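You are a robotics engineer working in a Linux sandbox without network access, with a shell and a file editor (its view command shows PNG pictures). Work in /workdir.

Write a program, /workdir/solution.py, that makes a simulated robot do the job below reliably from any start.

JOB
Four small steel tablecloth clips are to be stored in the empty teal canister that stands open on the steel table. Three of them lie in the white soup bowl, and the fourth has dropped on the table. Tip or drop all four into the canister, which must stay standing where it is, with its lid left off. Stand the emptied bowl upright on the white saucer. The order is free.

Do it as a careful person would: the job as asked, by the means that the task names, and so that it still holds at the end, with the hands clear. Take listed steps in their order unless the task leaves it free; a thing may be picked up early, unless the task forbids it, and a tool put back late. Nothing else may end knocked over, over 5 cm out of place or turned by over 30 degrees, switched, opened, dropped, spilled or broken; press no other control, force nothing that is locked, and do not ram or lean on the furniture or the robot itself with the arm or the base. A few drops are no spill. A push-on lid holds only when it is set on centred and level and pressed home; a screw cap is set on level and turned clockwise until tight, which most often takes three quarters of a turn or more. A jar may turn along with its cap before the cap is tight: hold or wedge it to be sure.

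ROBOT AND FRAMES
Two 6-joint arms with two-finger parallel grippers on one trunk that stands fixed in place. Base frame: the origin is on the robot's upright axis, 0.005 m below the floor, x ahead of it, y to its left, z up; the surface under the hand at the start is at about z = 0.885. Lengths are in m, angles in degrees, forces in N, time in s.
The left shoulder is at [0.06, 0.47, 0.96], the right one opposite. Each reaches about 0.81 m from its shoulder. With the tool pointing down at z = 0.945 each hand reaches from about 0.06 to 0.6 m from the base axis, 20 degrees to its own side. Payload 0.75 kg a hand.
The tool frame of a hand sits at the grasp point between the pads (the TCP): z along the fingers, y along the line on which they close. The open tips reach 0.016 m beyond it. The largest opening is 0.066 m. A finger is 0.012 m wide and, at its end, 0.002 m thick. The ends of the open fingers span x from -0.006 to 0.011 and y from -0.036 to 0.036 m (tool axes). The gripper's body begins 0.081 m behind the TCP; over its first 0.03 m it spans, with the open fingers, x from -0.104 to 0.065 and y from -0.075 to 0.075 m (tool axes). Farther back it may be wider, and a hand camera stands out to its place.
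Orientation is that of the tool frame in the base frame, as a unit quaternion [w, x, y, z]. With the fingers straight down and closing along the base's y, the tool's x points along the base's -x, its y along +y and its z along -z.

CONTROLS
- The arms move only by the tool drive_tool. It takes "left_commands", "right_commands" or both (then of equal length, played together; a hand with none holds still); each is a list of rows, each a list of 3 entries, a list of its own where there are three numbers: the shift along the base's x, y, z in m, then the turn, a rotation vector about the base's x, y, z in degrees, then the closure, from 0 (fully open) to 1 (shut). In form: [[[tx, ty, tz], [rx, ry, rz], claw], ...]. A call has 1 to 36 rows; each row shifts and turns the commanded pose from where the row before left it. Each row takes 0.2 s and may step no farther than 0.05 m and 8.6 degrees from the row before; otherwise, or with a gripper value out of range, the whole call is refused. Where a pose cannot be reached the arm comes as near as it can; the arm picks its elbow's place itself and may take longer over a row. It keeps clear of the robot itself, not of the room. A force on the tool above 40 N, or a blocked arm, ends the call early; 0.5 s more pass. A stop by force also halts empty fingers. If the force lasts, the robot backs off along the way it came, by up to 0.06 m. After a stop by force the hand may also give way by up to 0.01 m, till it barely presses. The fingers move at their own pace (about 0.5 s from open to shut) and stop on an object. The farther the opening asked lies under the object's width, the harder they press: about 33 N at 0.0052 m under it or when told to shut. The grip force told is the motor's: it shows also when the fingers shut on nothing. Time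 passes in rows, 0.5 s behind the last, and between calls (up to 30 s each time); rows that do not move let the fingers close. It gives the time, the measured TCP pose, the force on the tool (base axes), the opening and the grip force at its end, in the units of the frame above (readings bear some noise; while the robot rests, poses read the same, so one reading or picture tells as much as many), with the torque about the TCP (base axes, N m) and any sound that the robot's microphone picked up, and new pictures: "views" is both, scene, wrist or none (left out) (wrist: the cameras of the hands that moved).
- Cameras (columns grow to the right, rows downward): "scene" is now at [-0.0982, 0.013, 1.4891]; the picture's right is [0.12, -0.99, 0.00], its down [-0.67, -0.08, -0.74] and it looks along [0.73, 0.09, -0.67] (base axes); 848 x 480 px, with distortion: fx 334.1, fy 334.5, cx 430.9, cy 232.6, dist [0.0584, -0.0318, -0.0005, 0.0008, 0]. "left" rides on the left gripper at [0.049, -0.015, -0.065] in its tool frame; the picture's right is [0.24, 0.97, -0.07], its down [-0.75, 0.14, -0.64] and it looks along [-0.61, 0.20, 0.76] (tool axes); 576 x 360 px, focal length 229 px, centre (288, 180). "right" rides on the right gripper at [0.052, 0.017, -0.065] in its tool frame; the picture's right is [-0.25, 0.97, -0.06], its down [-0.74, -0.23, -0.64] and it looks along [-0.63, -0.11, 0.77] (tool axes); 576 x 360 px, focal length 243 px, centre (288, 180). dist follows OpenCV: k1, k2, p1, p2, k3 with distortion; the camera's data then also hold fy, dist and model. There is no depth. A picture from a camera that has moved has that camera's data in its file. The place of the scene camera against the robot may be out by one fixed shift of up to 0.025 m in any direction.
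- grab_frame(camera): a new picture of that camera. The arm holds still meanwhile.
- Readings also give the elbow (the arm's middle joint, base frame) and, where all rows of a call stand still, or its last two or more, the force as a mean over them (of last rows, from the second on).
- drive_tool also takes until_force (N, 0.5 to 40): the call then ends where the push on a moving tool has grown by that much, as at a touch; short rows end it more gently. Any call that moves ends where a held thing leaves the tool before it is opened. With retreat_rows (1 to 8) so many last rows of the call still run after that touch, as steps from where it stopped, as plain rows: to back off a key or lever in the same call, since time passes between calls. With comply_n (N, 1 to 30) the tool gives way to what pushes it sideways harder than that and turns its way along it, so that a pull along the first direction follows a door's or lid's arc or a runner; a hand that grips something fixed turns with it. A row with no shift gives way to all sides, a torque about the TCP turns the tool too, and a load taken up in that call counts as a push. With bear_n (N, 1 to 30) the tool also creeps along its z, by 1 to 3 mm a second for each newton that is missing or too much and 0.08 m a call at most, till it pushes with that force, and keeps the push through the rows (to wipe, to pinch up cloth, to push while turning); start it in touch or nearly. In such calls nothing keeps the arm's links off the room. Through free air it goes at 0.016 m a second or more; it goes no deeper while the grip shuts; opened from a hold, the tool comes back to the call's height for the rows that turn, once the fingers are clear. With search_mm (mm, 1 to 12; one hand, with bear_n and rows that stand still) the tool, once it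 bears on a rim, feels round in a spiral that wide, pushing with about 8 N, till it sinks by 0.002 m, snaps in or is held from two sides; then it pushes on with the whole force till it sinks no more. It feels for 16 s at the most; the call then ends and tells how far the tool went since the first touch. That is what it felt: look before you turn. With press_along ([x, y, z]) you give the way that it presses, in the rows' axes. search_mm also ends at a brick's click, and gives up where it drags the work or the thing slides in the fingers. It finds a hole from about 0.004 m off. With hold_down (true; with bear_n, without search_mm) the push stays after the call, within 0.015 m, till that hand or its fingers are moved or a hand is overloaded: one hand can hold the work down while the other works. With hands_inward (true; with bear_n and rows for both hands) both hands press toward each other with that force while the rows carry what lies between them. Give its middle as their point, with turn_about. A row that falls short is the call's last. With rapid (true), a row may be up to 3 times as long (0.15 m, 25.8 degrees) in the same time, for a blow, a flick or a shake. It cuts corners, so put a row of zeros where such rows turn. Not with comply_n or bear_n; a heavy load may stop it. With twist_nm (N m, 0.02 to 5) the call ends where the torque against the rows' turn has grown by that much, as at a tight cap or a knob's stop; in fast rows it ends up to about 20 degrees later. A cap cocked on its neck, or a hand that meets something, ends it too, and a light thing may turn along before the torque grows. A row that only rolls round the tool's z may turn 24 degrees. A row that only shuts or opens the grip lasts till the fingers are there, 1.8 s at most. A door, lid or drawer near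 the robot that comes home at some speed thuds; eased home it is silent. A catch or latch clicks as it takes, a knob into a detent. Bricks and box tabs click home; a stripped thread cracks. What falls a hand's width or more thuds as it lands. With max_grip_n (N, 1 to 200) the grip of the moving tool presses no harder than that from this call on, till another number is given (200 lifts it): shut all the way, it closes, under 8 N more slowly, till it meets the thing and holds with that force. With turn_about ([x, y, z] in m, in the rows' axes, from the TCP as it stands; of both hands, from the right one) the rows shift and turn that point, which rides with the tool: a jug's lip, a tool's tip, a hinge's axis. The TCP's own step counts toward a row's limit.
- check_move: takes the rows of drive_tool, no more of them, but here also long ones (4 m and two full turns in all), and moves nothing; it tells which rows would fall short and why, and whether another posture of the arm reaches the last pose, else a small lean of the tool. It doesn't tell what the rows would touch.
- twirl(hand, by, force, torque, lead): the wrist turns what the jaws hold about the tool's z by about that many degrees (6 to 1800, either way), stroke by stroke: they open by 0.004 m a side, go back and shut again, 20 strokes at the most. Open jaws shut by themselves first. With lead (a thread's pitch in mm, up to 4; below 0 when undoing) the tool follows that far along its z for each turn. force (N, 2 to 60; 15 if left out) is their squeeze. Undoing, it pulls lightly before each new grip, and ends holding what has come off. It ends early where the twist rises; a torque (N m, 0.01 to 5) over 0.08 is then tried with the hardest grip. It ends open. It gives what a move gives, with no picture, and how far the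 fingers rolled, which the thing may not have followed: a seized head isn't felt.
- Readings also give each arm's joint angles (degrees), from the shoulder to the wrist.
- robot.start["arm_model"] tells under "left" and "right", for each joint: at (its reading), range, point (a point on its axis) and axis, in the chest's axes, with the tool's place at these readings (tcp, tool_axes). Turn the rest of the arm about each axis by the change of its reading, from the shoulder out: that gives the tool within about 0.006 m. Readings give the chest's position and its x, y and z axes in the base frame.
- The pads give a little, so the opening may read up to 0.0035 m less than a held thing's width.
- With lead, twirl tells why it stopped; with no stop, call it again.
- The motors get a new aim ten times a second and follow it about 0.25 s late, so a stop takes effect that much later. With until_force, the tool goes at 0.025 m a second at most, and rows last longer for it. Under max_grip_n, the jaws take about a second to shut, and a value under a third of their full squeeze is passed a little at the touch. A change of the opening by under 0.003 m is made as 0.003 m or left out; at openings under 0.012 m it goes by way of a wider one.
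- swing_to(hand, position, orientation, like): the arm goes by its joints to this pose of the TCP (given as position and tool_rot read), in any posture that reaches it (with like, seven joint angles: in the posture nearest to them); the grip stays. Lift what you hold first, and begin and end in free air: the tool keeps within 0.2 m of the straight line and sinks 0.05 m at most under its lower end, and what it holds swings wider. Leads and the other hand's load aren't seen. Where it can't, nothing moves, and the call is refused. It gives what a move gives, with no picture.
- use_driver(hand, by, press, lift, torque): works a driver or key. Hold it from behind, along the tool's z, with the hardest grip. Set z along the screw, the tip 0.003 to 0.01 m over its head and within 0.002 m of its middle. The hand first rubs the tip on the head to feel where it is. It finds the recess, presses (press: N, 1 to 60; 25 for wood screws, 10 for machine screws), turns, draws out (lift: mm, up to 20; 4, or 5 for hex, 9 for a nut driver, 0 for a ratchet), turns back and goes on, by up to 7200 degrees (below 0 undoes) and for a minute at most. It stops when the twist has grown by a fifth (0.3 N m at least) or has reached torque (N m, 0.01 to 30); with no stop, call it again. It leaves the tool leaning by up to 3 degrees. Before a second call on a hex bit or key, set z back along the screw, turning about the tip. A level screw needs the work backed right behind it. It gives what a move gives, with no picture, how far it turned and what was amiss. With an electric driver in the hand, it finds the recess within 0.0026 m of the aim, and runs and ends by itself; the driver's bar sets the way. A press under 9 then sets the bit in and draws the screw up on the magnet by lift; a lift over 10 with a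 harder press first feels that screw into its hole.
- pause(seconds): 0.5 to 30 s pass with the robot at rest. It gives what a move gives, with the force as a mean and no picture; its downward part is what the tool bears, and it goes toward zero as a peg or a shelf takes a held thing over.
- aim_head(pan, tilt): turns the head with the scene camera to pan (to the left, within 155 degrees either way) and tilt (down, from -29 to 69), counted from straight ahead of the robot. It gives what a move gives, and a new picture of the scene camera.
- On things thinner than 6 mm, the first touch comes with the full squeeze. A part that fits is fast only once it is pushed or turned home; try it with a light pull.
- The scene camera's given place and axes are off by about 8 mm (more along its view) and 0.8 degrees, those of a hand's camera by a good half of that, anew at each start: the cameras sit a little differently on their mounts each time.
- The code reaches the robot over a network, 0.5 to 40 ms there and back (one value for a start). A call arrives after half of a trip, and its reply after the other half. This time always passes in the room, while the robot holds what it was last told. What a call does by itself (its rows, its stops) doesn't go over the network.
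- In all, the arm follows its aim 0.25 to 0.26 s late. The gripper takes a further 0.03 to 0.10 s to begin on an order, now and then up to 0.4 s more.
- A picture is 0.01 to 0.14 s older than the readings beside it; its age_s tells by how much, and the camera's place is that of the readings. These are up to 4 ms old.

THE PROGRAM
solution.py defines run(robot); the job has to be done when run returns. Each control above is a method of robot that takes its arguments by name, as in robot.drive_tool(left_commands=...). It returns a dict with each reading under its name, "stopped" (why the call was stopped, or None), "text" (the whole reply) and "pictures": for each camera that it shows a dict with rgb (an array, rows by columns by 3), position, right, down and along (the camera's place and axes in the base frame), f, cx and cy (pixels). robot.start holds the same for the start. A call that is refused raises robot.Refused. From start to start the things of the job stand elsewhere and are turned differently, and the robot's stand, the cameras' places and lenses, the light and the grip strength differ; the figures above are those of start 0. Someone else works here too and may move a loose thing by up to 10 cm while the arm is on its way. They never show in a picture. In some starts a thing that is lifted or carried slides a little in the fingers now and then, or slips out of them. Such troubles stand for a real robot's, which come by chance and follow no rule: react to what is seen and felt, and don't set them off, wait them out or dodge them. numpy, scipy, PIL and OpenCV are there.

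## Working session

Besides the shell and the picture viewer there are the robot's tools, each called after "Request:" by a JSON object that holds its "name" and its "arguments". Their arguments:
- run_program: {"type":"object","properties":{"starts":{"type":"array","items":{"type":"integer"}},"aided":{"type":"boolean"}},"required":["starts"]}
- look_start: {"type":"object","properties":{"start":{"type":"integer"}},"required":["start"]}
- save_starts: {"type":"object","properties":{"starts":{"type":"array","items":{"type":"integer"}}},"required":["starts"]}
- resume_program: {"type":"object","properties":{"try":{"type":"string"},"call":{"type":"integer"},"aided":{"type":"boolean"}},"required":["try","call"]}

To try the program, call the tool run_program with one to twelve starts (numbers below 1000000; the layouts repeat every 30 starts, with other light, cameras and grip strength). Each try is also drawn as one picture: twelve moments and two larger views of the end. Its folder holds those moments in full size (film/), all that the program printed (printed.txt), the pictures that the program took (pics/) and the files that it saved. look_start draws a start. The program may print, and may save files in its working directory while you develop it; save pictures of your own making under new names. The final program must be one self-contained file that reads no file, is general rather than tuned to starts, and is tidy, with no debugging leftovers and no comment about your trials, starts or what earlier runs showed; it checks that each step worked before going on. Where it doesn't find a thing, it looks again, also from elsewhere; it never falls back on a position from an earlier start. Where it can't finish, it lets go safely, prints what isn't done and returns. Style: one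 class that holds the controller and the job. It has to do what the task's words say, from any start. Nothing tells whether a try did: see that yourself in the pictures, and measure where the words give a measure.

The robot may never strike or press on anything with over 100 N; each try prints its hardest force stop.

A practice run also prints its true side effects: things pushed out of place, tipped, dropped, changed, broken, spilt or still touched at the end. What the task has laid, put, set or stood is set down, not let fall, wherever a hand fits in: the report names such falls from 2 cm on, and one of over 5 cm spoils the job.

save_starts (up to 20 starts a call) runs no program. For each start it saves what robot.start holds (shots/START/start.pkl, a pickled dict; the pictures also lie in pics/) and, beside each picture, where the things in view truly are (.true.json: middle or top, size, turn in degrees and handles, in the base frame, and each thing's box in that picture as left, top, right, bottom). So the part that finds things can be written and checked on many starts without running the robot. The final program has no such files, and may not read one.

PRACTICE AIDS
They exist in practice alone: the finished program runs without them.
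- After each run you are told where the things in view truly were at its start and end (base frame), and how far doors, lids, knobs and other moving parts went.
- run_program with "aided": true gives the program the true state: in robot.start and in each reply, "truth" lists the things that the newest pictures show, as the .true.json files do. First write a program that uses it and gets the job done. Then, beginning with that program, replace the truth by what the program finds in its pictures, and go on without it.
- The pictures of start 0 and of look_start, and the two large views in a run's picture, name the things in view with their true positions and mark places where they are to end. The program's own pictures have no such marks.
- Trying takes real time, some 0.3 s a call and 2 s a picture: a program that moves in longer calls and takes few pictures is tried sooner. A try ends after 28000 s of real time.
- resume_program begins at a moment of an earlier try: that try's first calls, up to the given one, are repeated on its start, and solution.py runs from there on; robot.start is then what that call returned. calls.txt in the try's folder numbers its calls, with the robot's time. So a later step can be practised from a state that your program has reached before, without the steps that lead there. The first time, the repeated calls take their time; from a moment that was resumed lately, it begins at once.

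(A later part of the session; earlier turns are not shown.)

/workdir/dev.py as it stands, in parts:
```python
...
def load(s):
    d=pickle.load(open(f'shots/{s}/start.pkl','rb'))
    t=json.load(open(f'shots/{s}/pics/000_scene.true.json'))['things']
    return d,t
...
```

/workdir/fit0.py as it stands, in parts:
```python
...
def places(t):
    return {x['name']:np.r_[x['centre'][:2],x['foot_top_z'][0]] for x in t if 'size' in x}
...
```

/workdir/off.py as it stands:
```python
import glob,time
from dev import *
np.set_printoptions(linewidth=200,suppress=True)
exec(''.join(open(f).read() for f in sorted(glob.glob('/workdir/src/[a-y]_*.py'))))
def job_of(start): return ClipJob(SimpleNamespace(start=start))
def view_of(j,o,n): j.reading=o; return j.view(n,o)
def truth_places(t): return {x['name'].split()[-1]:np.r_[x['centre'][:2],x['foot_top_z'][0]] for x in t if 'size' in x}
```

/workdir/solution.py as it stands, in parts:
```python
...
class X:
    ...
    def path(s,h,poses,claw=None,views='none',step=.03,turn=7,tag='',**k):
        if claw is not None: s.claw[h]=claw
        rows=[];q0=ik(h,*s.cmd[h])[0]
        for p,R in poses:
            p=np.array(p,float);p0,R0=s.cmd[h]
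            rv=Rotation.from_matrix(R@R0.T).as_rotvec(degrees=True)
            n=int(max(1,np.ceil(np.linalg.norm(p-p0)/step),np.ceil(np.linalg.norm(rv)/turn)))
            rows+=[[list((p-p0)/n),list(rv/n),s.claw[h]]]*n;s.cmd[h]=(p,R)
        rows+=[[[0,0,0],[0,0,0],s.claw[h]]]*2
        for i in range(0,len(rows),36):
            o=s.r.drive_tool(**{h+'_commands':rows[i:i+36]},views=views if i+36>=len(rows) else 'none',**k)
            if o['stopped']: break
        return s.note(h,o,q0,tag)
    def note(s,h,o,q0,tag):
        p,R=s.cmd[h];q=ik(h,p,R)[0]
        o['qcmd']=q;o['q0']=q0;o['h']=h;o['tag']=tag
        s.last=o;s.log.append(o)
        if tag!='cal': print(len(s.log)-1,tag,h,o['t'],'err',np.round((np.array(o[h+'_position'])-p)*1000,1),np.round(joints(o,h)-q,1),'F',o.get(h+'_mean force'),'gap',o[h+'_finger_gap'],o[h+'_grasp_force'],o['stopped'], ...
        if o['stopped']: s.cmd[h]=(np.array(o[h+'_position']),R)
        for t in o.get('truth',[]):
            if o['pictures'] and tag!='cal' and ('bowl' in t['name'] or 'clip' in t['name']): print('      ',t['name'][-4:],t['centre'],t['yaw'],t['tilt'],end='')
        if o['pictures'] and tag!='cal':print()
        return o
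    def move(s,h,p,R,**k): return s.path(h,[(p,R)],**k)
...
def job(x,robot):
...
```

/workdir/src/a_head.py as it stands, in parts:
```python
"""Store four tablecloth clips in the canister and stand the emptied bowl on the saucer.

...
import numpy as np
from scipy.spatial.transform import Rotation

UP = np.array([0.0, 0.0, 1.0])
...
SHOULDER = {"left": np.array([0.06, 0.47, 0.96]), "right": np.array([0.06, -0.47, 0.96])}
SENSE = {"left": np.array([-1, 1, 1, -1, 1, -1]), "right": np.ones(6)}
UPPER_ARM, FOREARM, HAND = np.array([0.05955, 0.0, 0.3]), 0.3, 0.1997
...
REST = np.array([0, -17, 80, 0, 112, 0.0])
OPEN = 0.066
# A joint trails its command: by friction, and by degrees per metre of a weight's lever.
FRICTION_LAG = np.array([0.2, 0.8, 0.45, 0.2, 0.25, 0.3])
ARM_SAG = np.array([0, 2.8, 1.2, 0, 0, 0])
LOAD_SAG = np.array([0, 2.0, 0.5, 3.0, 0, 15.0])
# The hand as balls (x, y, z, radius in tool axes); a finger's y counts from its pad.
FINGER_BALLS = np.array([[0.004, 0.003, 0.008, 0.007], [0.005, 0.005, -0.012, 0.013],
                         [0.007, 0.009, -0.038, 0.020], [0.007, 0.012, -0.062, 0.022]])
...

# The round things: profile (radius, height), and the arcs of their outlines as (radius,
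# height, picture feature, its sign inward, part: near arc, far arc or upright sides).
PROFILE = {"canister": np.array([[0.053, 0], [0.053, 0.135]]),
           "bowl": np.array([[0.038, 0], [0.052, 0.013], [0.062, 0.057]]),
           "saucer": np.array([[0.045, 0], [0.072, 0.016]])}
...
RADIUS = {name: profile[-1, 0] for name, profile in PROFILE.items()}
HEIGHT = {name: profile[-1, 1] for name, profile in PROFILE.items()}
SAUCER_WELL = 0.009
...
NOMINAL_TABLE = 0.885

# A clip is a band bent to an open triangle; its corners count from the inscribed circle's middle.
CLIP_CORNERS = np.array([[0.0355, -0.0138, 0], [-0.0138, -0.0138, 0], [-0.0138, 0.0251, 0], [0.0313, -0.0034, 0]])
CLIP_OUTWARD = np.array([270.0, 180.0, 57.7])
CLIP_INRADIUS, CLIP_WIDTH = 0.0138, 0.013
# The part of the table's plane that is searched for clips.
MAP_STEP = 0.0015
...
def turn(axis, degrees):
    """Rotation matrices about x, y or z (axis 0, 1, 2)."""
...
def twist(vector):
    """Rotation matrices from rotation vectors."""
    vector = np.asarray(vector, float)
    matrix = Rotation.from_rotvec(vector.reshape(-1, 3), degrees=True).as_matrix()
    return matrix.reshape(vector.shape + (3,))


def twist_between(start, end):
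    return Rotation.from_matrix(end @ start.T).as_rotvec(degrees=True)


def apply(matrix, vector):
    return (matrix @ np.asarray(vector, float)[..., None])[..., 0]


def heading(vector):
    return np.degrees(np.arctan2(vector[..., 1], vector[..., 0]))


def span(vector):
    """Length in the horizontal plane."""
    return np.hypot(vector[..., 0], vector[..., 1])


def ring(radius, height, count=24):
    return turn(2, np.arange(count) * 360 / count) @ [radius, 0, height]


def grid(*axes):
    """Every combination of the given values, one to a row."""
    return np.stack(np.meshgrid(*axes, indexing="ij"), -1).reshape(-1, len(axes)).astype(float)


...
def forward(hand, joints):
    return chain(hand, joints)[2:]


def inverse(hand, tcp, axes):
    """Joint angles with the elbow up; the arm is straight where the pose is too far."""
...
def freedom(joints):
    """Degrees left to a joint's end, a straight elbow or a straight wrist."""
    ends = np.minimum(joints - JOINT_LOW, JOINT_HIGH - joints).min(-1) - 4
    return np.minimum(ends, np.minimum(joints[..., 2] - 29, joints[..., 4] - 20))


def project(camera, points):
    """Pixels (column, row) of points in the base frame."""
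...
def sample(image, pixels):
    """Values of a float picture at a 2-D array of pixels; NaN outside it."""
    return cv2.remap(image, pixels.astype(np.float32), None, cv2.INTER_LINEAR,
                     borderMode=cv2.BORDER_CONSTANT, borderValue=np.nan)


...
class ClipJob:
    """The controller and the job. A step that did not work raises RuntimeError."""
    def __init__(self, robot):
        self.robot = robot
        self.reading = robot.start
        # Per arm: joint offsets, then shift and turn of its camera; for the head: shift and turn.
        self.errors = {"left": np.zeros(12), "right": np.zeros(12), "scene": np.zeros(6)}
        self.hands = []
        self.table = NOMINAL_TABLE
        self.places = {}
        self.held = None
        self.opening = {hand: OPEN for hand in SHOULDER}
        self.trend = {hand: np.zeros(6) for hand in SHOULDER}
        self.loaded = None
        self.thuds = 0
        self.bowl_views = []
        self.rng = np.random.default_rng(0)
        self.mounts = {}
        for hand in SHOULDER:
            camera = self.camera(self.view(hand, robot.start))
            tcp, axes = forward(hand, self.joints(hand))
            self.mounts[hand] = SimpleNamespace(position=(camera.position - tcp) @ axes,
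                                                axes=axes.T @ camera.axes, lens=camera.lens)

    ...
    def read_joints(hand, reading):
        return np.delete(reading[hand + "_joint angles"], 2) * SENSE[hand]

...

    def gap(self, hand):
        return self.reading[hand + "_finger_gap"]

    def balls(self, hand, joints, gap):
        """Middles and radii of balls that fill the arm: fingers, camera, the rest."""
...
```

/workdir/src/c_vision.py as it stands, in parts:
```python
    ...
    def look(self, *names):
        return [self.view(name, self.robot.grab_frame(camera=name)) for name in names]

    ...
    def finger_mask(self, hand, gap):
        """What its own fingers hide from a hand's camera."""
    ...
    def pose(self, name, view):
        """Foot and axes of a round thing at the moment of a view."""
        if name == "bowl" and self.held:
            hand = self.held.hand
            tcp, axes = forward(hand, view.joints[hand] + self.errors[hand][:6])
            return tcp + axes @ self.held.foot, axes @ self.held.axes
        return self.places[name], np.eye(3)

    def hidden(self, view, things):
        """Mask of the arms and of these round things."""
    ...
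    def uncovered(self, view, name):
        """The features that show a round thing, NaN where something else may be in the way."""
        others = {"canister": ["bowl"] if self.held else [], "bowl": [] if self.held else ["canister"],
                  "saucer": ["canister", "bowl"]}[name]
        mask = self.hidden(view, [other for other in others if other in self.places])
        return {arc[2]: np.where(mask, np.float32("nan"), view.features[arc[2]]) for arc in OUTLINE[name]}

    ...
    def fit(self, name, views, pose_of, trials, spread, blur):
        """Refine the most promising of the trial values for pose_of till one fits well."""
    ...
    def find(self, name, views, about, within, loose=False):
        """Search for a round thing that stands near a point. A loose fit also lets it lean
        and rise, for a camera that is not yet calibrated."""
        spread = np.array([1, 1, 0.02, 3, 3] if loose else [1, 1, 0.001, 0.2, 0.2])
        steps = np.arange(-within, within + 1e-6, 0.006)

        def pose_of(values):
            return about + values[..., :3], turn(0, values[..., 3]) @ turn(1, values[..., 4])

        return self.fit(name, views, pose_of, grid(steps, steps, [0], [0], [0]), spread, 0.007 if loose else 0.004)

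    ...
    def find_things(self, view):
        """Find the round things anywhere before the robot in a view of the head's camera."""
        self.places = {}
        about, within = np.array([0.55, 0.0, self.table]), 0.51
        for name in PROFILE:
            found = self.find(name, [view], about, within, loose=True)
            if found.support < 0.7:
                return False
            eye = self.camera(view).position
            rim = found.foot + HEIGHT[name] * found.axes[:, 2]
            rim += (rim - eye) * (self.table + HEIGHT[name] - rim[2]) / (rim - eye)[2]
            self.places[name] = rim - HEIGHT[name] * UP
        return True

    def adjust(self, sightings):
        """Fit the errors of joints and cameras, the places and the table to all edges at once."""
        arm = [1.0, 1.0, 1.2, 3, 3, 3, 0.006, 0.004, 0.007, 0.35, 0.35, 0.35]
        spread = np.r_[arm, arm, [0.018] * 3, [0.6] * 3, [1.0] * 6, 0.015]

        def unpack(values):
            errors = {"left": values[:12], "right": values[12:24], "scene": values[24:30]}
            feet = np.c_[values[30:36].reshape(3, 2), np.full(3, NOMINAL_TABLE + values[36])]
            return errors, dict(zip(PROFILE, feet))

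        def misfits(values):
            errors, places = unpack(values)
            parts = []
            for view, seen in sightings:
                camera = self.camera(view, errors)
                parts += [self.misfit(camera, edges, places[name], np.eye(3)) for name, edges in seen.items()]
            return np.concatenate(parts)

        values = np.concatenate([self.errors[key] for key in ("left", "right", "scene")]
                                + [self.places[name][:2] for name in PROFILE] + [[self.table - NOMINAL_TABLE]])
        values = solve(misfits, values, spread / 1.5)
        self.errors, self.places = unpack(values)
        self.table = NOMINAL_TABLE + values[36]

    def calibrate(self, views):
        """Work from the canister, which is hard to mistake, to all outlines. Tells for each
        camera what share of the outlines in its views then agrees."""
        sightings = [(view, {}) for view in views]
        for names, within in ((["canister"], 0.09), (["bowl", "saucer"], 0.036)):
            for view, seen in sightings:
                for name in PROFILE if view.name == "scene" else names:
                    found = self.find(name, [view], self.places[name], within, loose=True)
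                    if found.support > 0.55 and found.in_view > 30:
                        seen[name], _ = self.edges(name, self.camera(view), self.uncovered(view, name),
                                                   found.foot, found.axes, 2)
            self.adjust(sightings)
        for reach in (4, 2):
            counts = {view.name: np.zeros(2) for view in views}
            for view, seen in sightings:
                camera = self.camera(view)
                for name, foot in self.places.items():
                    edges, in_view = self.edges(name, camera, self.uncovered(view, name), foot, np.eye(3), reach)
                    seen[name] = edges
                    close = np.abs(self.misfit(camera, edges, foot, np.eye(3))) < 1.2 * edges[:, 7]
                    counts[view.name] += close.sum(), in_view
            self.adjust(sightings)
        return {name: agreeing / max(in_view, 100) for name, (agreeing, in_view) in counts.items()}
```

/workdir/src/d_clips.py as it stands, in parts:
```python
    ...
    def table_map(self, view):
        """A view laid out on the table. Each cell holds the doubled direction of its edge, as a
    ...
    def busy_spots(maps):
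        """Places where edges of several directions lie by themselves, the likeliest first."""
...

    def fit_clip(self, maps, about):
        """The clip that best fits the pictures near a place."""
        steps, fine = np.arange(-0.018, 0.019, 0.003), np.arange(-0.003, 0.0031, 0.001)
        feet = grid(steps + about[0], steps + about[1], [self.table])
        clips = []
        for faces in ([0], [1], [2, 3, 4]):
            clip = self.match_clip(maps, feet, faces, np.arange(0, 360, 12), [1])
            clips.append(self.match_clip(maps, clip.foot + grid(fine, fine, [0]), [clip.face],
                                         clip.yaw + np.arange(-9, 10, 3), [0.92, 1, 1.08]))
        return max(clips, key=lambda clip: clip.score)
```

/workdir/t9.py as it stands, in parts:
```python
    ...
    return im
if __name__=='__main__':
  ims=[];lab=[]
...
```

View /workdir/v/a.png

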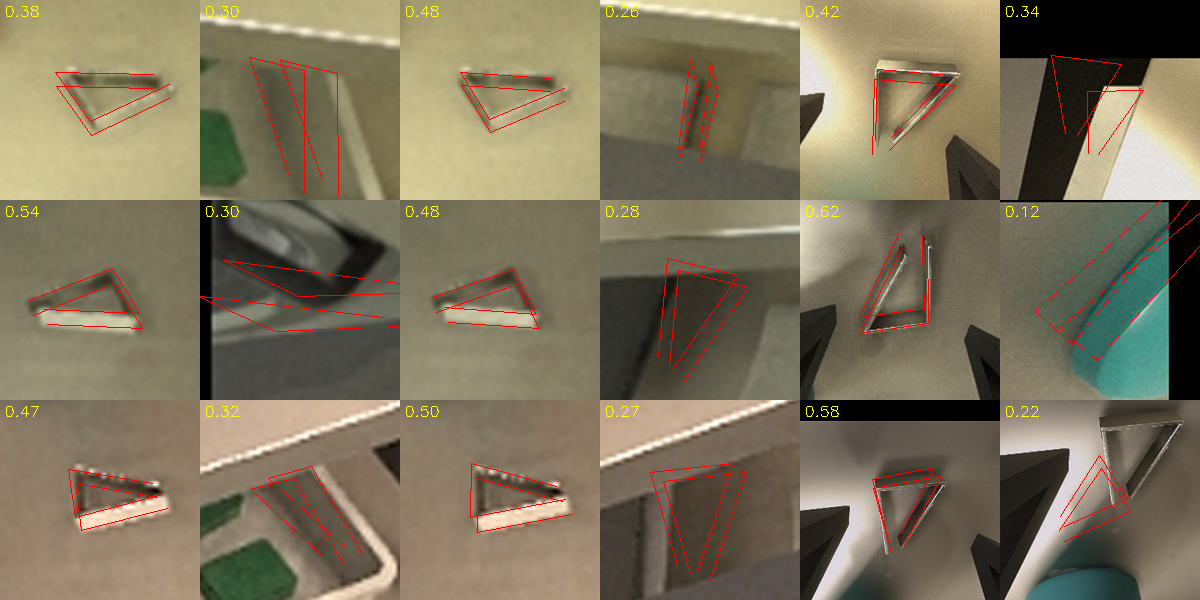

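```bash
cd /workdir && cat > src/b_motion.py <<'E'
    def clearance(self, hand, joints, gap, cargo=None, reaching=False):
        """Least distance of an arm and its cargo (points in tool axes) from everything else.
        While it is reaching, fingers and cargo may come down to the table and the bowl."""
        middles, radii = self.balls(hand, joints, gap)
        middles, radii = middles[..., :-4, :], radii[:-4]
        tips = np.arange(len(radii)) < 2 * len(FINGER_BALLS)
        if cargo is not None:
            tcp, axes = forward(hand, joints)
            middles = np.concatenate([middles, tcp[..., None, :] + cargo @ np.swapaxes(axes, -1, -2)], -2)
            radii, tips = np.r_[radii, np.zeros(len(cargo))], np.r_[tips, np.ones(len(cargo), bool)]
        x, z = middles[..., 0], middles[..., 2]
        exempt = np.where(tips & reaching, np.inf, 0)
        room = np.minimum(z - self.table - CLUTTER + exempt, np.maximum(SHELF[0] - x, SHELF[1] - z))
        room = np.minimum(room, span(middles - TRUNK) - TRUNK_RADIUS)
        for name, foot in self.places.items():
            if name == "canister" or (name == "bowl" and not self.holds("bowl") and not (reaching and cargo is not None)):
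                beside, above = span(middles - foot) - RADIUS[name], z - foot[2] - HEIGHT[name]
                distance = np.where((beside > 0) & (above > 0), np.hypot(beside, above), np.maximum(beside, above))
                room = np.minimum(room, distance + (exempt if name == "bowl" else 0))
        others, other_radii = self.balls(OTHER[hand], self.joints(OTHER[hand]), OPEN)
        between = (cdist(middles.reshape(-1, 3), others[::2]) - other_radii[::2] - 0.02).min(-1, initial=1)
        return (np.minimum(room, between.reshape(room.shape)) - radii).min(-1)

    def ease(self, hand, paths, gap, cargo=None):
        """Rate paths of joint angles from 1 (room to spare) down to below 0 (not possible)."""
        rating = np.minimum(1, freedom(paths).min(-1) / 22)
        rating[np.abs(np.diff(paths, axis=-2)).max((-1, -2), initial=0) > 45] = -1
        possible = rating > 0
        room = self.clearance(hand, paths[possible], gap, cargo, reaching=True).min(-1, initial=1)
        rating[possible] = np.minimum(rating[possible], room / 0.022)
        return rating

    def commanded(self, hand, joints, trend):
        """The joint angles to ask for, so that the soft joints come to the given ones."""
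        tcp, axes = forward(hand, joints + np.vstack([np.eye(6), np.zeros(6)]))
        asked = joints - self.errors[hand][:6] + FRICTION_LAG * trend
        for sag, point in ((ARM_SAG, HAND_WEIGHT), (LOAD_SAG, self.loads[hand])):
            if point is not None:
                height = (tcp + axes @ point)[:, 2]
                asked -= sag * np.degrees(height[6] - height[:6])
        return asked

    def rows(self, hand, start, end):
        """Rows for drive_tool between two commands."""
        tcp, axes = forward(hand, [start, end])
        count = 1 + int(max(np.linalg.norm(tcp[1] - tcp[0]) / 0.04, np.linalg.norm(twist_between(*axes)) / 7.5))
        tcp, axes = forward(hand, np.linspace(start, end, count + 1))
        closure = 1 - self.opening[hand] / OPEN
        return [[(tcp[k + 1] - tcp[k]).tolist(), twist_between(axes[k], axes[k + 1]).tolist(), closure]
                for k in range(count)]

    def drive(self, hand, path, **options):
        """Pass through joint angles, one to a row; each call sets out from where the arm has
        truly got to. Tells whether a touch that was asked for ended the move."""
        path = list(path)
        while path:
            joints, trend = self.joints(hand), self.trend[hand]
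            asked = self.commanded(hand, joints, trend)
            self.loads[hand] = self.held.middle if self.holds("bowl") and self.held.hand == hand else None
            rows = []
            while path and len(rows) < 28:
                trend = np.clip(trend + (path[0] - joints) / 0.25, -1, 1)
                joints, before = path.pop(0), asked
                asked = self.commanded(hand, joints, trend)
                rows += self.rows(hand, before, asked)
            self.trend[hand] = trend
            if self.send(hand, rows, **options):
                return True
        return False

    def send(self, hand, rows, **options):
        self.reading = self.robot.drive_tool(**{hand + "_commands": rows}, **options)
        self.thuds += self.reading["text"].count("thud")
        stopped, held = self.reading["stopped"] or "", self.held
        if held and self.gap(held.hand) < LEAST_GAP[held.name]:
            self.held = None
            raise RuntimeError(f"the {held.name} slipped out of the fingers")
        if stopped and "as was asked" not in stopped:
            self.trend[hand] = np.zeros(6)
            raise RuntimeError(stopped)
        return bool(stopped)

    def grip(self, hand, opening):
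        if abs(opening - self.opening[hand]) > 0.001:
            self.opening[hand] = opening
            self.send(hand, self.rows(hand, REST, REST) * 3)

    def settle(self, hand, goal, tolerance=0.003):
        """Take up what the soft joints have left of a move."""
        for _ in range(4):
            if np.linalg.norm(forward(hand, goal)[0] - self.tool(hand)[0]) < tolerance:
                return
            self.drive(hand, [goal, goal])
        if np.linalg.norm(forward(hand, goal)[0] - self.tool(hand)[0]) > tolerance + 0.008:
            raise RuntimeError(f"the {hand} hand does not get to its place")

    def glide(self, hand, goal, step, **options):
        """Move the tool straight to a posture nearby, by step metres a row."""
        (start, start_axes), (end, end_axes) = self.tool(hand), forward(hand, goal)
        shares = np.linspace(0, 1, 3 + int(np.linalg.norm(end - start) / step))[1:, None]
        axes = twist(shares * twist_between(start_axes, end_axes)) @ start_axes
        return self.drive(hand, inverse(hand, start + shares * (end - start), axes), **options)

    def travel(self, hand, goal):
        """Go to a posture on a curve that keeps clear of everything and a held bowl upright."""
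        start = self.joints(hand)
        if np.abs(goal - start).max() < 2:
            return
        held = self.held if self.held and self.held.hand == hand else None
        bends = self.rng.normal(size=(160, 1, 6)) * np.linspace(0, 1, 160)[:, None, None] * [15, 22, 22, 15, 22, 15]

        def curves(bend, count):
            shares = np.linspace(0, 1, count)[:, None]
            return start + shares * (goal - start) + 4 * shares * (1 - shares) * bend

        paths = curves(bends, 25)
        room = self.clearance(hand, paths, self.gap(hand), held and held.skin)
        share = np.linspace(0, 1, 25)
        wanted = np.minimum(0.045, np.minimum(room[0, 0] + 0.1 * share, room[0, -1] + 0.1 * share[::-1]))
        lack = (wanted - room).max(1)
        cost = lack + 1e-4 * np.linalg.norm(bends[:, 0], axis=1)
        cost[freedom(paths).min(1) < min(0, freedom(start), freedom(goal)) - 1] = np.inf
        if held and held.name == "bowl":
            upright = (forward(hand, paths)[1] @ held.axes)[..., 2, 2]
            cost += 0.1 * (upright[0, [0, -1]].min() - upright.min(1))
        best = cost.argmin()
        if lack[best] > 0.006 and room[best].min() < min(0.012, room[0, 0] - 0.006):
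            raise RuntimeError(f"there is no clear way for the {hand} arm")
        pace = 3.5 if held else 6
        length = np.abs(np.diff(paths[best], axis=0)).max(1).sum()
        self.drive(hand, curves(bends[best], 3 + int(length / pace))[1:])

    def lift(self, hand, height):
        """Raise the tool as far toward this height over the table as the arm allows."""
        tcp, axes = self.tool(hand)
        rises = np.arange(0.01, self.table + height - tcp[2], 0.01)
        options = []
        for inward in (0, 0.3, 0.6):
            path = inverse(hand, tcp + rises[:, None] * upward(hand, tcp, inward), axes)
            room = self.clearance(hand, np.vstack([self.joints(hand), path]), self.gap(hand), reaching=True)
            fine = (freedom(path) > -5) & (room[1:] > min(0.01, room[0] - 0.002))
            options.append(path[np.cumprod(fine) > 0])
        self.drive(hand, max(options, key=len))

    def park(self):
        for hand in sorted(SHOULDER, key=lambda hand: span(self.tool(hand)[0] - SHOULDER[hand])):
            self.travel(hand, REST)

E
cat > src/e_looking.py <<'E'
    # ---------------------------------------------------------------- looking about

    def viewpoints(self, hand, target, near, far, room=0.05):
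        """Postures in which a hand's camera has a point in view, and the camera's places."""
        mount = self.mounts[hand]
        yaw, lean, roll, right, down, distance = self.rng.uniform(
            [-180, 0, -180, -0.5, -0.45, near], [180, 80, 180, 0.5, -0.1, far], (8000, 6)).T
        axes = turn(2, yaw) @ turn(1, 180 - lean) @ turn(2, roll)
        rays = np.c_[right, down, np.ones(len(yaw))] @ mount.axes.T
        eyes = target - apply(axes, rays) * (distance / np.linalg.norm(rays, axis=1))[:, None]
        joints = inverse(hand, eyes - axes @ mount.position, axes)
        keep = np.flatnonzero((freedom(joints) > 3) & (np.abs(joints[:, 3]) < 110))[:700]
        keep = keep[self.clearance(hand, joints[keep], OPEN) > room]
        return joints[keep], eyes[keep]

    def in_sight(self, hand, joints, points):
        """Which points a hand's camera would see from each posture."""
        mount, (tcp, axes) = self.mounts[hand], forward(hand, joints)
        eyes = (tcp + axes @ mount.position)[:, None]
        pixels = project(SimpleNamespace(position=eyes, axes=axes @ mount.axes, lens=mount.lens), points)
        seen = sample(np.float32(self.finger_mask(hand, self.gap(hand))), pixels) == 0
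        canister = self.places["canister"]
        for height in canister[2] + np.linspace(0.02, HEIGHT["canister"], 5):
            share = (height - points[:, 2]) / (eyes - points)[..., 2]
            crossing = points + share[..., None] * (eyes - points)
            seen &= (share < 0.01) | (span(crossing - canister) > RADIUS["canister"])
        return seen

    def look_from(self, hand, joints):
        self.travel(hand, joints)
        self.reading = self.robot.pause(seconds=0.5)
        return self.look(hand)[0]

    def rims(self):
        return np.vstack([foot + ring(RADIUS[name], HEIGHT[name], 8) for name, foot in self.places.items()])

    def survey(self, hand):
        """Views of the round things from postures that differ as much as possible."""
        target = self.places["canister"] + 0.08 * UP
        joints, eyes = self.viewpoints(hand, target, 0.22, 0.5, room=0.07)
        high = forward(hand, joints)[0][:, 2] > self.table + HEIGHT["canister"] + 0.07
        joints, eyes = joints[high], eyes[high]
        if len(joints) < 6:
            return []
        sight = self.in_sight(hand, joints, self.rims())
        worth = sight.mean(1) * sight[:, :8].mean(1) ** 2 / np.linalg.norm(eyes - target, axis=1) ** 0.5
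        scaled = joints / [30, 30, 30, 45, 35, 70]
        chosen = [worth.argmax()]
        while len(chosen) < 6:
            chosen.append(np.argmax(worth * cdist(scaled, scaled[chosen]).min(1)))
        views = [self.look_from(hand, posture) for posture in sorted(joints[chosen], key=lambda q: q[5])]
        self.travel(hand, REST)
        return views

    def get_bearings(self):
        """Find the round things and calibrate the arms and cameras on them."""
        self.hands = []
        self.park()
        for pan, tilt in ((0, 45), (25, 40), (-25, 40)):
            self.reading = self.robot.aim_head(pan=pan, tilt=tilt)
            self.reading = self.robot.pause(seconds=0.5)
            views = self.look("scene")
            self.find_things(views[0])
            if "canister" in self.places and len(self.places) > 1:
                break
        if "canister" not in self.places:
            raise RuntimeError("the canister is not to be seen")
        for hand in SHOULDER:
            views += self.survey(hand)
        agreement = self.calibrate(views)
        if self.follow(list(self.places), self.look("scene")) > 0.006 or agreement["scene"] < 0.7:
            raise RuntimeError("the pictures do not agree; something may have been moved")
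        self.hands = [hand for hand in SHOULDER if agreement.get(hand, 0) > 0.65]
        for name in set(PROFILE) - set(self.places):
            found = self.find(name, views[1::3], self.places["canister"], 0.45)
            if found.support < 0.7:
                self.hands = []
                raise RuntimeError(f"the {name} is not to be seen")
            self.places[name] = found.foot
        if not self.hands:
            raise RuntimeError("neither hand's camera agrees with the head's")

    def on_saucer(self):
        return span(self.places["bowl"] - self.places["saucer"]) < 0.022

    def follow(self, names, views):
        """Bring the places of these things up to date. Gives the farthest that one has moved."""
        moved = 0
        for name in names:
            place = self.places[name]
            found = there = self.find(name, views, place, 0.012)
            if there.support < 0.75:
                found = max(there, self.find(name, views, place, 0.132), key=lambda fit: fit.support)
            if found.support > (0.6 if span(found.foot - place) < 0.02 else 0.75):
                moved = max(moved, span(found.foot - place))
                self.places[name] = found.foot
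            elif there.in_view > 30:
                raise RuntimeError(f"the {name} is no longer where it stood")
        return moved

    def watch(self, hand, paths):
        """Post the other hand where its camera overlooks the work, out of the way of these paths."""
        other = OTHER[hand]
        if other not in self.hands:
            return
        points = np.vstack([self.rims(), self.places["canister"] + ring(0.1, 0.22, 8)])
        joints, eyes = self.viewpoints(other, points.mean(0), 0.33, 0.65, room=0.09)
        working = self.balls(hand, np.vstack(paths), OPEN)[0][:, ::3].reshape(-1, 3)
        idle = self.balls(other, joints, OPEN)[0][:, ::3]
        apart = cdist(idle.reshape(-1, 3), working).min(1).reshape(idle.shape[:2]).min(1)
        keep = apart > 0.22
        if keep.any():
            rays = eyes[keep] - points.mean(0)
            worth = (self.in_sight(other, joints[keep], points).mean(1) - 0.5 * np.linalg.norm(rays, axis=1)
                     + np.minimum(rays[:, 2], 0.33))
            self.travel(other, joints[keep][worth.argmax()])

    def overlook(self, hand):
        """Views of the work from the head and the hand that is not at work."""
        return self.look("scene", *({OTHER[hand]} & set(self.hands)))

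    def look_down_on(self, target):
        """A close view of a point from as steeply above as an arm allows."""
        options = []
        for hand in self.hands:
            joints, eyes = self.viewpoints(hand, target, 0.17, 0.27, room=0.035)
            slant = span(eyes - target) / np.abs(eyes - target)[:, 2]
            cost = np.maximum(slant, 0.15) + np.abs(joints - self.joints(hand)).max(1, initial=0) / 500
            options += [(cost.min(), hand, joints[cost.argmin()])] if len(cost) else []
        if not options:
            raise RuntimeError("no hand can look at that place")
        return self.look_from(*min(options, key=lambda option: option[0])[1:])

    def inspect_bowl(self):
        """Look into the bowl. Gives the spots on its floor that clips cover, from its middle."""
        view = self.look_down_on(self.places["bowl"] + 0.03 * UP)
        if self.follow(["bowl"], [view] + self.look("scene")) > 0.02:
            raise RuntimeError("the bowl has been moved")
        camera, foot = self.camera(view), self.places["bowl"]
        steps = np.arange(-0.07, 0.07, 0.001)
        cells = grid(steps, steps, [0.02]).reshape(len(steps), -1, 3)
        grey = np.float32(view.picture["rgb"]).mean(-1) / 255
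        grey[self.hidden(view, ["canister"])] = np.nan
        shade = np.log(sample(grey, project(camera, foot + cells)) + 0.05)
        rays = camera.position - foot - cells
        at_rim = cells + rays * (HEIGHT["bowl"] - cells[..., 2:]) / rays[..., 2:]
        inside = (span(at_rim) < RADIUS["bowl"] - 0.008) & (span(cells) < 0.062) & np.isfinite(shade)
        if inside[span(cells) < 0.045].mean() < 0.55:
            raise RuntimeError("too little of the bowl's inside is in view")
        shade = np.where(inside, shade, -9).astype(np.float32)
        darker = cv2.morphologyEx(shade, cv2.MORPH_BLACKHAT, cv2.getStructuringElement(cv2.MORPH_ELLIPSE, (13, 13)))
        return cells[inside & (darker > 0.3)]

    def search_table(self, count):
        """Clips on the table, the clearest first, from the head's view and so many of each hand."""
        self.park()
        views = self.look("scene")
        self.follow(["canister", "bowl"], views)
        canister = self.places["canister"]
        points = grid(np.arange(0.2, 0.75, 0.04), canister[1] + np.arange(-0.44, 0.45, 0.04), [self.table])
        eye = self.camera(views[0]).position
        behind = span(points + (eye - points) * 0.1 / (eye[2] - self.table) - canister) < 0.1
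        need = (1 + 3 * behind) / (1 + (span(points - canister) / 0.3) ** 4)
        for hand in self.hands:
            joints, eyes = self.viewpoints(hand, canister + [0.05, 0, 0], 0.3, 0.55, room=0.07)
            if not len(joints):
                continue
            rays = eyes[:, None] - points
            sight = self.in_sight(hand, joints, points) * (span(rays) < 1.5 * rays[..., 2])
            sight = sight / (1 + (np.linalg.norm(rays, axis=-1) / 0.45) ** 2)
            for _ in range(count):
                best = np.argmax(sight @ need * (1 - np.abs(joints - self.joints(hand)).max(1) / 900))
                views.append(self.look_from(hand, joints[best]))
                need = need * (1 - sight[best]) ** 2
                sight[np.linalg.norm(eyes - eyes[best], axis=1) < 0.1] *= 0.3
            self.travel(hand, REST)
        maps = [self.table_map(view) for view in views]
        spots = [spot for spot in self.busy_spots(maps) if span(spot - canister) < 0.5][:14]
        clips = sorted((self.fit_clip(maps, spot) for spot in spots), key=lambda clip: -clip.score)
        return [clip for clip in clips if clip.score > CLIP_SCORE]

E
cat > src/f_job.py <<'E'
    # ---------------------------------------------------------------- the bowl

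    @staticmethod
    def bowl_in_hand(hand, foot, axes):
        """A hold on the bowl, given its foot and axes in the tool's frame."""
        skin = np.vstack([ring(radius, height, 10) for radius, height in PROFILE["bowl"]])
        return SimpleNamespace(name="bowl", hand=hand, foot=foot, axes=axes, skin=foot + skin @ axes.T,
                               middle=foot + 0.025 * axes[:, 2])

    def wall_hold(self, hand, lean):
        """The fingers astride the wall on the bowl's x axis, leaning along it with the camera below."""
        tool = turn(1, GRIP_FLARE) @ turn(2, 90 * np.sign(lean)) @ turn(1, 180 - abs(lean))
        return self.bowl_in_hand(hand, -GRIP_POINT @ tool, tool.T)

    @staticmethod
    def posture(held, feet, axes):
        """Joint angles that bring the held bowl to these poses."""
        tool = axes @ held.axes.T
        return inverse(held.hand, feet - tool @ held.foot, tool)

    def plan_standing(self, held, foot, clips=(), tilts=(0,)):
        """The best path that lowers the bowl to a place, and its rating. The fingers keep away
        from the clips, if there are any."""
        yaw, tilt = grid(np.arange(0, 360, 7.5), tilts).T
        sideways = turn(2, heading(foot - SHOULDER[held.hand])) @ [0, -1, 0]
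        axes = twist(np.outer(tilt, sideways)) @ turn(2, yaw)
        feet = foot + [0.075 * upward(held.hand, foot, 0.4), 0.025 * UP, 0 * UP]
        paths = self.posture(held, feet, axes[:, None])
        rating = self.ease(held.hand, paths, WALL_OPENING, held.middle[None]) / (1 + tilt / 2)
        if len(clips):
            crowd = np.exp(-(cdist(0.055 * axes[:, :2, 0], clips[:, :2]) / 0.022) ** 2).sum(1)
            rating /= 1 + crowd / 120
        return paths[rating.argmax()], rating.max()

    def pour_path(self, held, bearing, lip, angles, extra=0.0):
        """Joint angles that tip the bowl toward a bearing over its rim's point at the angle lip."""
        bearing, lip = np.asarray(bearing)[..., None], np.asarray(lip)[..., None]
        rise = HEIGHT["canister"] + extra + np.interp(angles, *LIP_RISE)
        spout = self.places["canister"] - LIP_BACK * turn(2, bearing)[..., 0] + np.outer(rise, UP)
        tipped = turn(2, bearing) @ turn(1, angles)
        return self.posture(held, spout - tipped @ [RADIUS["bowl"], 0, HEIGHT["bowl"]], tipped @ turn(2, -lip))

    def plan_pour(self, held, start):
        """The best bearing and lip for an arm that comes from a posture, and their rating."""
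        bearing, lip = grid(np.arange(0, 360, 10), np.arange(135, 226, 15)).T
        paths = self.pour_path(held, bearing, lip, np.linspace(0, POUR_END, 10))
        rating = self.ease(held.hand, paths, 0.006, np.zeros((0, 3)))
        rating /= 1 + ((lip - 180) / 70) ** 2 + np.abs(paths[:, 0] - start).max(1) / 300
        return bearing[rating.argmax()], lip[rating.argmax()], rating.max()

    def plan_placing(self, held):
        return self.plan_standing(held, self.places["saucer"] + SAUCER_WELL * UP, tilts=(0, 4, 8))

    def plan_bowl(self, clips):
        """Choose a hold that serves for taking, tipping and standing the bowl."""
        options = []
        for hand in self.hands:
            for lean in (-46, -38, -30, -20, 20, 30, 38, 46):
                held = self.wall_hold(hand, lean)
                taking, taking_rating = self.plan_standing(held, self.places["bowl"], clips, tilts=(0, 6))
                if taking_rating <= 0:
                    continue
                placing, placing_rating = self.plan_placing(held)
                paths, ratings = [taking, placing], [taking_rating, placing_rating]
                if len(clips):
                    bearing, lip, rating = self.plan_pour(held, taking[0])
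                    paths.append(self.pour_path(held, bearing, lip, np.linspace(0, POUR_END, 10)))
                    ratings.append(rating)
                if min(ratings) > 0:
                    options.append((np.prod(ratings) * (1 - abs(lean) / 200), held, paths))
        if not options:
            raise RuntimeError("no arm can take the bowl to where it has to go")
        return max(options, key=lambda option: option[0])[1:]

    def take_bowl(self, clips):
        held, paths = self.plan_bowl(clips)
        hand, grasp = held.hand, paths[0][-1]
        self.watch(hand, paths)
        tcp, axes = forward(hand, grasp)
        hover, near = inverse(hand, tcp - np.outer([0.075, 0.04], axes[:, 2]), axes)
        self.grip(hand, WALL_OPENING)
        self.travel(hand, hover)
        if self.follow(["bowl", "canister"], self.overlook(hand)) > 0.006:
            raise RuntimeError("something has been moved")
        self.glide(hand, near, 0.008)
        self.settle(hand, near)
        self.glide(hand, grasp, 0.006)
        self.settle(hand, grasp)
        self.grip(hand, 0)
        if not LEAST_GAP["bowl"] < self.gap(hand) < 0.012:
            raise RuntimeError("the fingers did not close on the bowl's wall")
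        self.held = held
        self.glide(hand, paths[0][1], 0.005)
        self.glide(hand, paths[0][0], 0.01)

    def check_hold(self, views):
        """Measure how the bowl lies in the fingers. Gives how far that is from what was thought."""
        held = self.held
        tcp, tool = self.tool(held.hand)

        def in_tool(values):
            turned = twist(values[..., 3:])
            return values[..., :3] + turned @ held.foot, turned @ held.axes

        def pose_of(values):
            foot, axes = in_tool(values)
            return tcp + foot @ tool.T, tool @ axes

        trials = grid([0], [0], [-0.006, 0, 0.006, 0.012], [-8, 0, 8], np.arange(-30, 31, 6), [-8, 0, 8])
        found = self.fit("bowl", views, pose_of, trials, np.array([0.005, 0.003, 0.006, 7, 14, 7]), 0.004)
        if found.support < 0.5:
            return 0
        self.held = self.bowl_in_hand(held.hand, (found.foot - tcp) @ tool, tool.T @ found.axes)
        return np.linalg.norm(self.held.skin - held.skin, axis=1).max()

    def pour(self):
        hand = self.held.hand
        for _ in range(3):
            bearing, lip, rating = self.plan_pour(self.held, self.joints(hand))
            if rating <= 0:
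                raise RuntimeError("the bowl cannot be tipped over the canister in this hold")
            self.travel(hand, self.pour_path(self.held, bearing, lip, [0], 0.015)[0])
            views = self.overlook(hand)
            if max(self.check_hold(views), self.follow(["canister"], views)) < 0.025:
                break
        stages = [0, 25, 50, 65, 80, 95, 115, POUR_END]
        for start, end in zip(stages, stages[1:]):
            path = self.pour_path(self.held, bearing, lip, np.arange(start, end + 1, 2.5))
            self.settle(hand, path[0], 0.006)
            self.drive(hand, path)
            if end == 50 and self.follow(["canister"], self.overlook(hand)) > 0.015:
                raise RuntimeError("the canister has been moved")
        self.drive(hand, [path[-1]] * 4)
        self.drive(hand, self.pour_path(self.held, bearing, lip, np.arange(POUR_END, -1, -5), 0.02))
        self.bowl_full = None

    def stand_bowl(self):
        hand = self.held.hand
        for _ in range(3):
            path, rating = self.plan_placing(self.held)
            if rating <= 0:
                raise RuntimeError("the saucer cannot be reached in this hold")
            self.travel(hand, path[0])
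            views = self.overlook(hand)
            if max(self.check_hold(views), self.follow(["saucer"], views)) < 0.015:
                break
        self.set_bowl_down(self.plan_placing(self.held)[0])

    def set_bowl_down(self, path):
        """Lower the bowl along a path till it stands, let go and draw back."""
        hand = self.held.hand
        self.travel(hand, path[0])
        self.glide(hand, path[1], 0.008)
        self.settle(hand, path[1])
        self.touch_down(hand, path[2])
        tcp, axes = self.tool(hand)
        self.places["bowl"] = tcp + axes @ self.held.foot
        self.places["bowl"][2] = self.table + SAUCER_WELL * self.on_saucer()
        self.held = None
        self.grip(hand, 0.012)
        self.grip(hand, WALL_OPENING)
        self.glide(hand, inverse(hand, tcp - 0.075 * axes[:, 2], axes), 0.007)

    def touch_down(self, hand, goal):
        """Sink toward a posture, and a little beyond it, till something bears the hand."""
        tcp, axes = forward(hand, goal)
        for _ in range(4):
            before = self.tool(hand)[0][2]
            touched = self.glide(hand, inverse(hand, tcp - 0.025 * UP, axes), 0.003, until_force=4)
            height = self.tool(hand)[0][2]
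            if before - height < 0.002 or (touched and height < tcp[2] + 0.003):
                break
        if height > tcp[2] + 0.015:
            raise RuntimeError("something is in the way under the hand")

    # ---------------------------------------------------------------- loose clips

    def plan_drop(self, hand, middle):
        """The best path that brings a held clip's middle over the canister, and its rating."""
        mouth = self.places["canister"] + HEIGHT["canister"] * UP
        lean, roll = grid(np.arange(0, 71, 10), np.arange(-90, 91, 30)).T
        axes = turn(2, heading(mouth - SHOULDER[hand])) @ turn(1, 180 - lean) @ turn(2, roll)
        heights = np.c_[np.full(len(lean), 0.07), 0.005 + 0.03 * np.sin(np.radians(lean))]
        paths = inverse(hand, (mouth - axes @ middle)[:, None] + heights[..., None] * UP, axes[:, None])
        rating = self.ease(hand, paths, CLIP_OPENING) / (1 + (lean / 50) ** 2 * (1 + np.abs(roll) / 45) + np.abs(roll) / 900)
        return paths[rating.argmax()], rating.max()

    def plan_pinch(self, clip, hands):
        """Hand, path and opening for taking a clip: a lying one by a strip, a standing one across."""
        if clip.face < 2:
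            outward = turn(2, CLIP_OUTWARD)[..., 0]
            points = clip.foot + clip.size * CLIP_PINCHES @ clip.axes.T
            across, opening = heading(outward @ clip.axes.T), CLIP_OPENING
        else:
            points, across, opening = clip.foot[None], heading(clip.axes[:, 2])[None], CLIP_OPENING + CLIP_WIDTH
        strip, flip, lean, cant = grid(range(len(points)), [-90, 90], np.arange(-40, 41, 10), [-16, -8, 0, 8, 16]).T
        strip = strip.astype(int)
        axes = turn(2, across[strip] + flip) @ turn(0, cant) @ turn(1, 180 - lean)
        tips = points[strip] + np.outer(0.002 + 0.003 * np.abs(lean) / 40 + 0.003 * np.abs(cant) / 16, UP)
        options = []
        for hand in hands:
            rises = [0.075 * upward(hand, clip.foot, 0.2), 0.022 * UP, 0 * UP]
            paths = inverse(hand, (tips - axes @ FINGERTIP)[:, None] + rises, axes[:, None])
            rating = self.ease(hand, paths, opening) / (1 + (lean / 40) ** 2 + (cant / 12) ** 2
                                                        + np.abs(paths[:, 0] - self.joints(hand)).max(1) / 300)
            dropping = self.plan_drop(hand, FINGERTIP)[1]
            if min(rating.max(), dropping) > 0:
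                options.append((rating.max() * dropping ** 0.5, hand, paths[rating.argmax()], opening))
        if not options:
            raise RuntimeError("a clip lies where no hand can take it to the canister")
        return max(options, key=lambda option: option[0])[1:]

    def take_clip(self, clip):
        hand, path, opening = self.plan_pinch(clip, self.hands)
        for _ in range(3):
            self.grip(hand, opening)
            self.travel(hand, path[0])
            views = [self.look_from(hand, path[0])] + self.look("scene")
            self.follow(["canister"], views)
            seen = self.fit_clip([self.table_map(view) for view in views], clip.foot)
            if seen.score < CLIP_SCORE:
                self.no_clips.append(clip.foot)
                raise RuntimeError("from close by there is no clip at that place")
            clip = seen
            hand, path, opening = self.plan_pinch(clip, [hand])
            if np.abs(path[0] - self.joints(hand)).max() < 15:
                break
        self.grip(hand, opening)
        self.glide(hand, path[1], 0.008)
        self.settle(hand, path[1], 0.002)
        self.glide(hand, path[2], 0.004)
        self.settle(hand, path[2], 0.002)
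        self.grip(hand, 0)
        if self.gap(hand) < LEAST_GAP["clip"]:
            raise RuntimeError("the fingers missed the clip")
        tcp, axes = self.tool(hand)
        skin = (clip.middle + clip.size * CLIP_CORNERS @ clip.axes.T - tcp) @ axes
        self.held = SimpleNamespace(name="clip", hand=hand, skin=skin, middle=skin.mean(0), path=path)
        self.glide(hand, path[1], 0.005)
        self.lift(hand, HEIGHT["canister"] + 0.07)

    def drop_clip(self):
        hand = self.held.hand
        for _ in range(3):
            path, rating = self.plan_drop(hand, self.held.middle)
            if rating <= 0:
                raise RuntimeError("the canister is out of this hand's reach")
            self.travel(hand, path[0])
            if self.follow(["canister"], self.look("scene", hand)) < 0.004:
                break
        self.glide(hand, path[1], 0.01)
        self.settle(hand, path[1], 0.004)
        self.held, thuds = None, self.thuds
        self.grip(hand, self.gap(hand) + CLIP_OPENING)
        if self.thuds == thuds:
            self.grip(hand, 0.01)
            self.grip(hand, 0.036)
        self.glide(hand, path[0], 0.01)
        self.dropped += 1

    # ---------------------------------------------------------------- the job

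    def let_go(self):
        """Put back what is held, and bring the hands up from the table."""
        if self.holds("bowl"):
            path, rating = self.plan_standing(self.held, self.places["bowl"], tilts=(0, 4, 8, 12))
            self.set_bowl_down(path)
        elif self.held:
            self.travel(self.held.hand, self.held.path[0])
            self.glide(self.held.hand, self.held.path[2], 0.005)
            self.held = None
        for hand in SHOULDER:
            self.grip(hand, max(self.opening[hand], min(OPEN, self.gap(hand) + 0.018) * (self.opening[hand] == 0)))
            self.lift(hand, 0.13)

    def next_step(self):
        """Do what is due. Tells whether nothing was left to do."""
        if not self.hands:
            self.get_bearings()
        elif self.holds("clip"):
            self.drop_clip()
        elif self.holds("bowl"):
            self.pour() if self.bowl_full else self.stand_bowl()
        elif self.bowl_full is not False or not self.on_saucer():
            self.park()
            self.follow(list(PROFILE), self.look("scene"))
            clips = self.inspect_bowl()
            self.bowl_full = len(clips) > CLIP_AREA
            if self.bowl_full or not self.on_saucer():
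                self.park()
                self.take_bowl(clips if self.bowl_full else ())
        else:
            clips = [clip for clip in self.search_table(2)
                     if sum(span(clip.foot - place) < 0.02 for place in self.no_clips) < 1 + (not self.dropped)]
            self.table_clear = not clips
            if clips:
                self.take_clip(clips[0])
            elif not self.dropped:
                raise RuntimeError("the clip on the table is not to be seen")
            else:
                return self.on_saucer()
        return False

    def run(self):
        failures = in_a_row = 0
        for _ in range(45):
            try:
                if in_a_row and (not self.held or in_a_row > 2):
                    self.let_go()
                if failures > 12:
                    break
                if self.next_step():
                    print("All clips are in the canister, and the bowl stands on the saucer.")
                    return
                in_a_row = 0
            except (RuntimeError, self.robot.Refused) as trouble:
                print("Trying again:", trouble)
                failures, in_a_row = failures + 1, in_a_row + 1
        self.give_up()

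    def give_up(self):
        try:
            self.let_go()
            self.park()
        except (RuntimeError, self.robot.Refused) as trouble:
            print("The hands are not clear:", trouble)
        if self.bowl_full is not False:
            print("Not done: the bowl has not been seen empty.")
        if len(self.places) < len(PROFILE) or not self.on_saucer():
            print("Not done: the bowl does not stand on the saucer.")
        if not (self.dropped and self.table_clear):
            print("Not done: a clip may still lie outside the canister.")


def run(robot):
    ClipJob(robot).run()
E
python3 - <<'E'
s=open('src/a_head.py').read()
s=s.replace('from scipy.spatial.transform','from scipy.spatial.distance import cdist\nfrom scipy.spatial.transform')
s=s.replace('SENSE = {','OTHER = {"left": "right", "right": "left"}\nSENSE = {')
s=s.replace('OPEN = 0.066\n','OPEN = 0.066\nFINGERTIP, HAND_WEIGHT = np.array([0.004, 0, 0.015]), np.array([0, 0, -0.11])\n')
s=s.replace('LOAD_SAG = np.array([0, 2.0,','LOAD_SAG = np.array([0, 2.5,')
s=s.replace('''# The round things: profile''','''# The room: height of low things on the table, corner (x, z) of the wall shelf, the robot's mast.
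CLUTTER, SHELF = 0.028, (0.58, 1.38)
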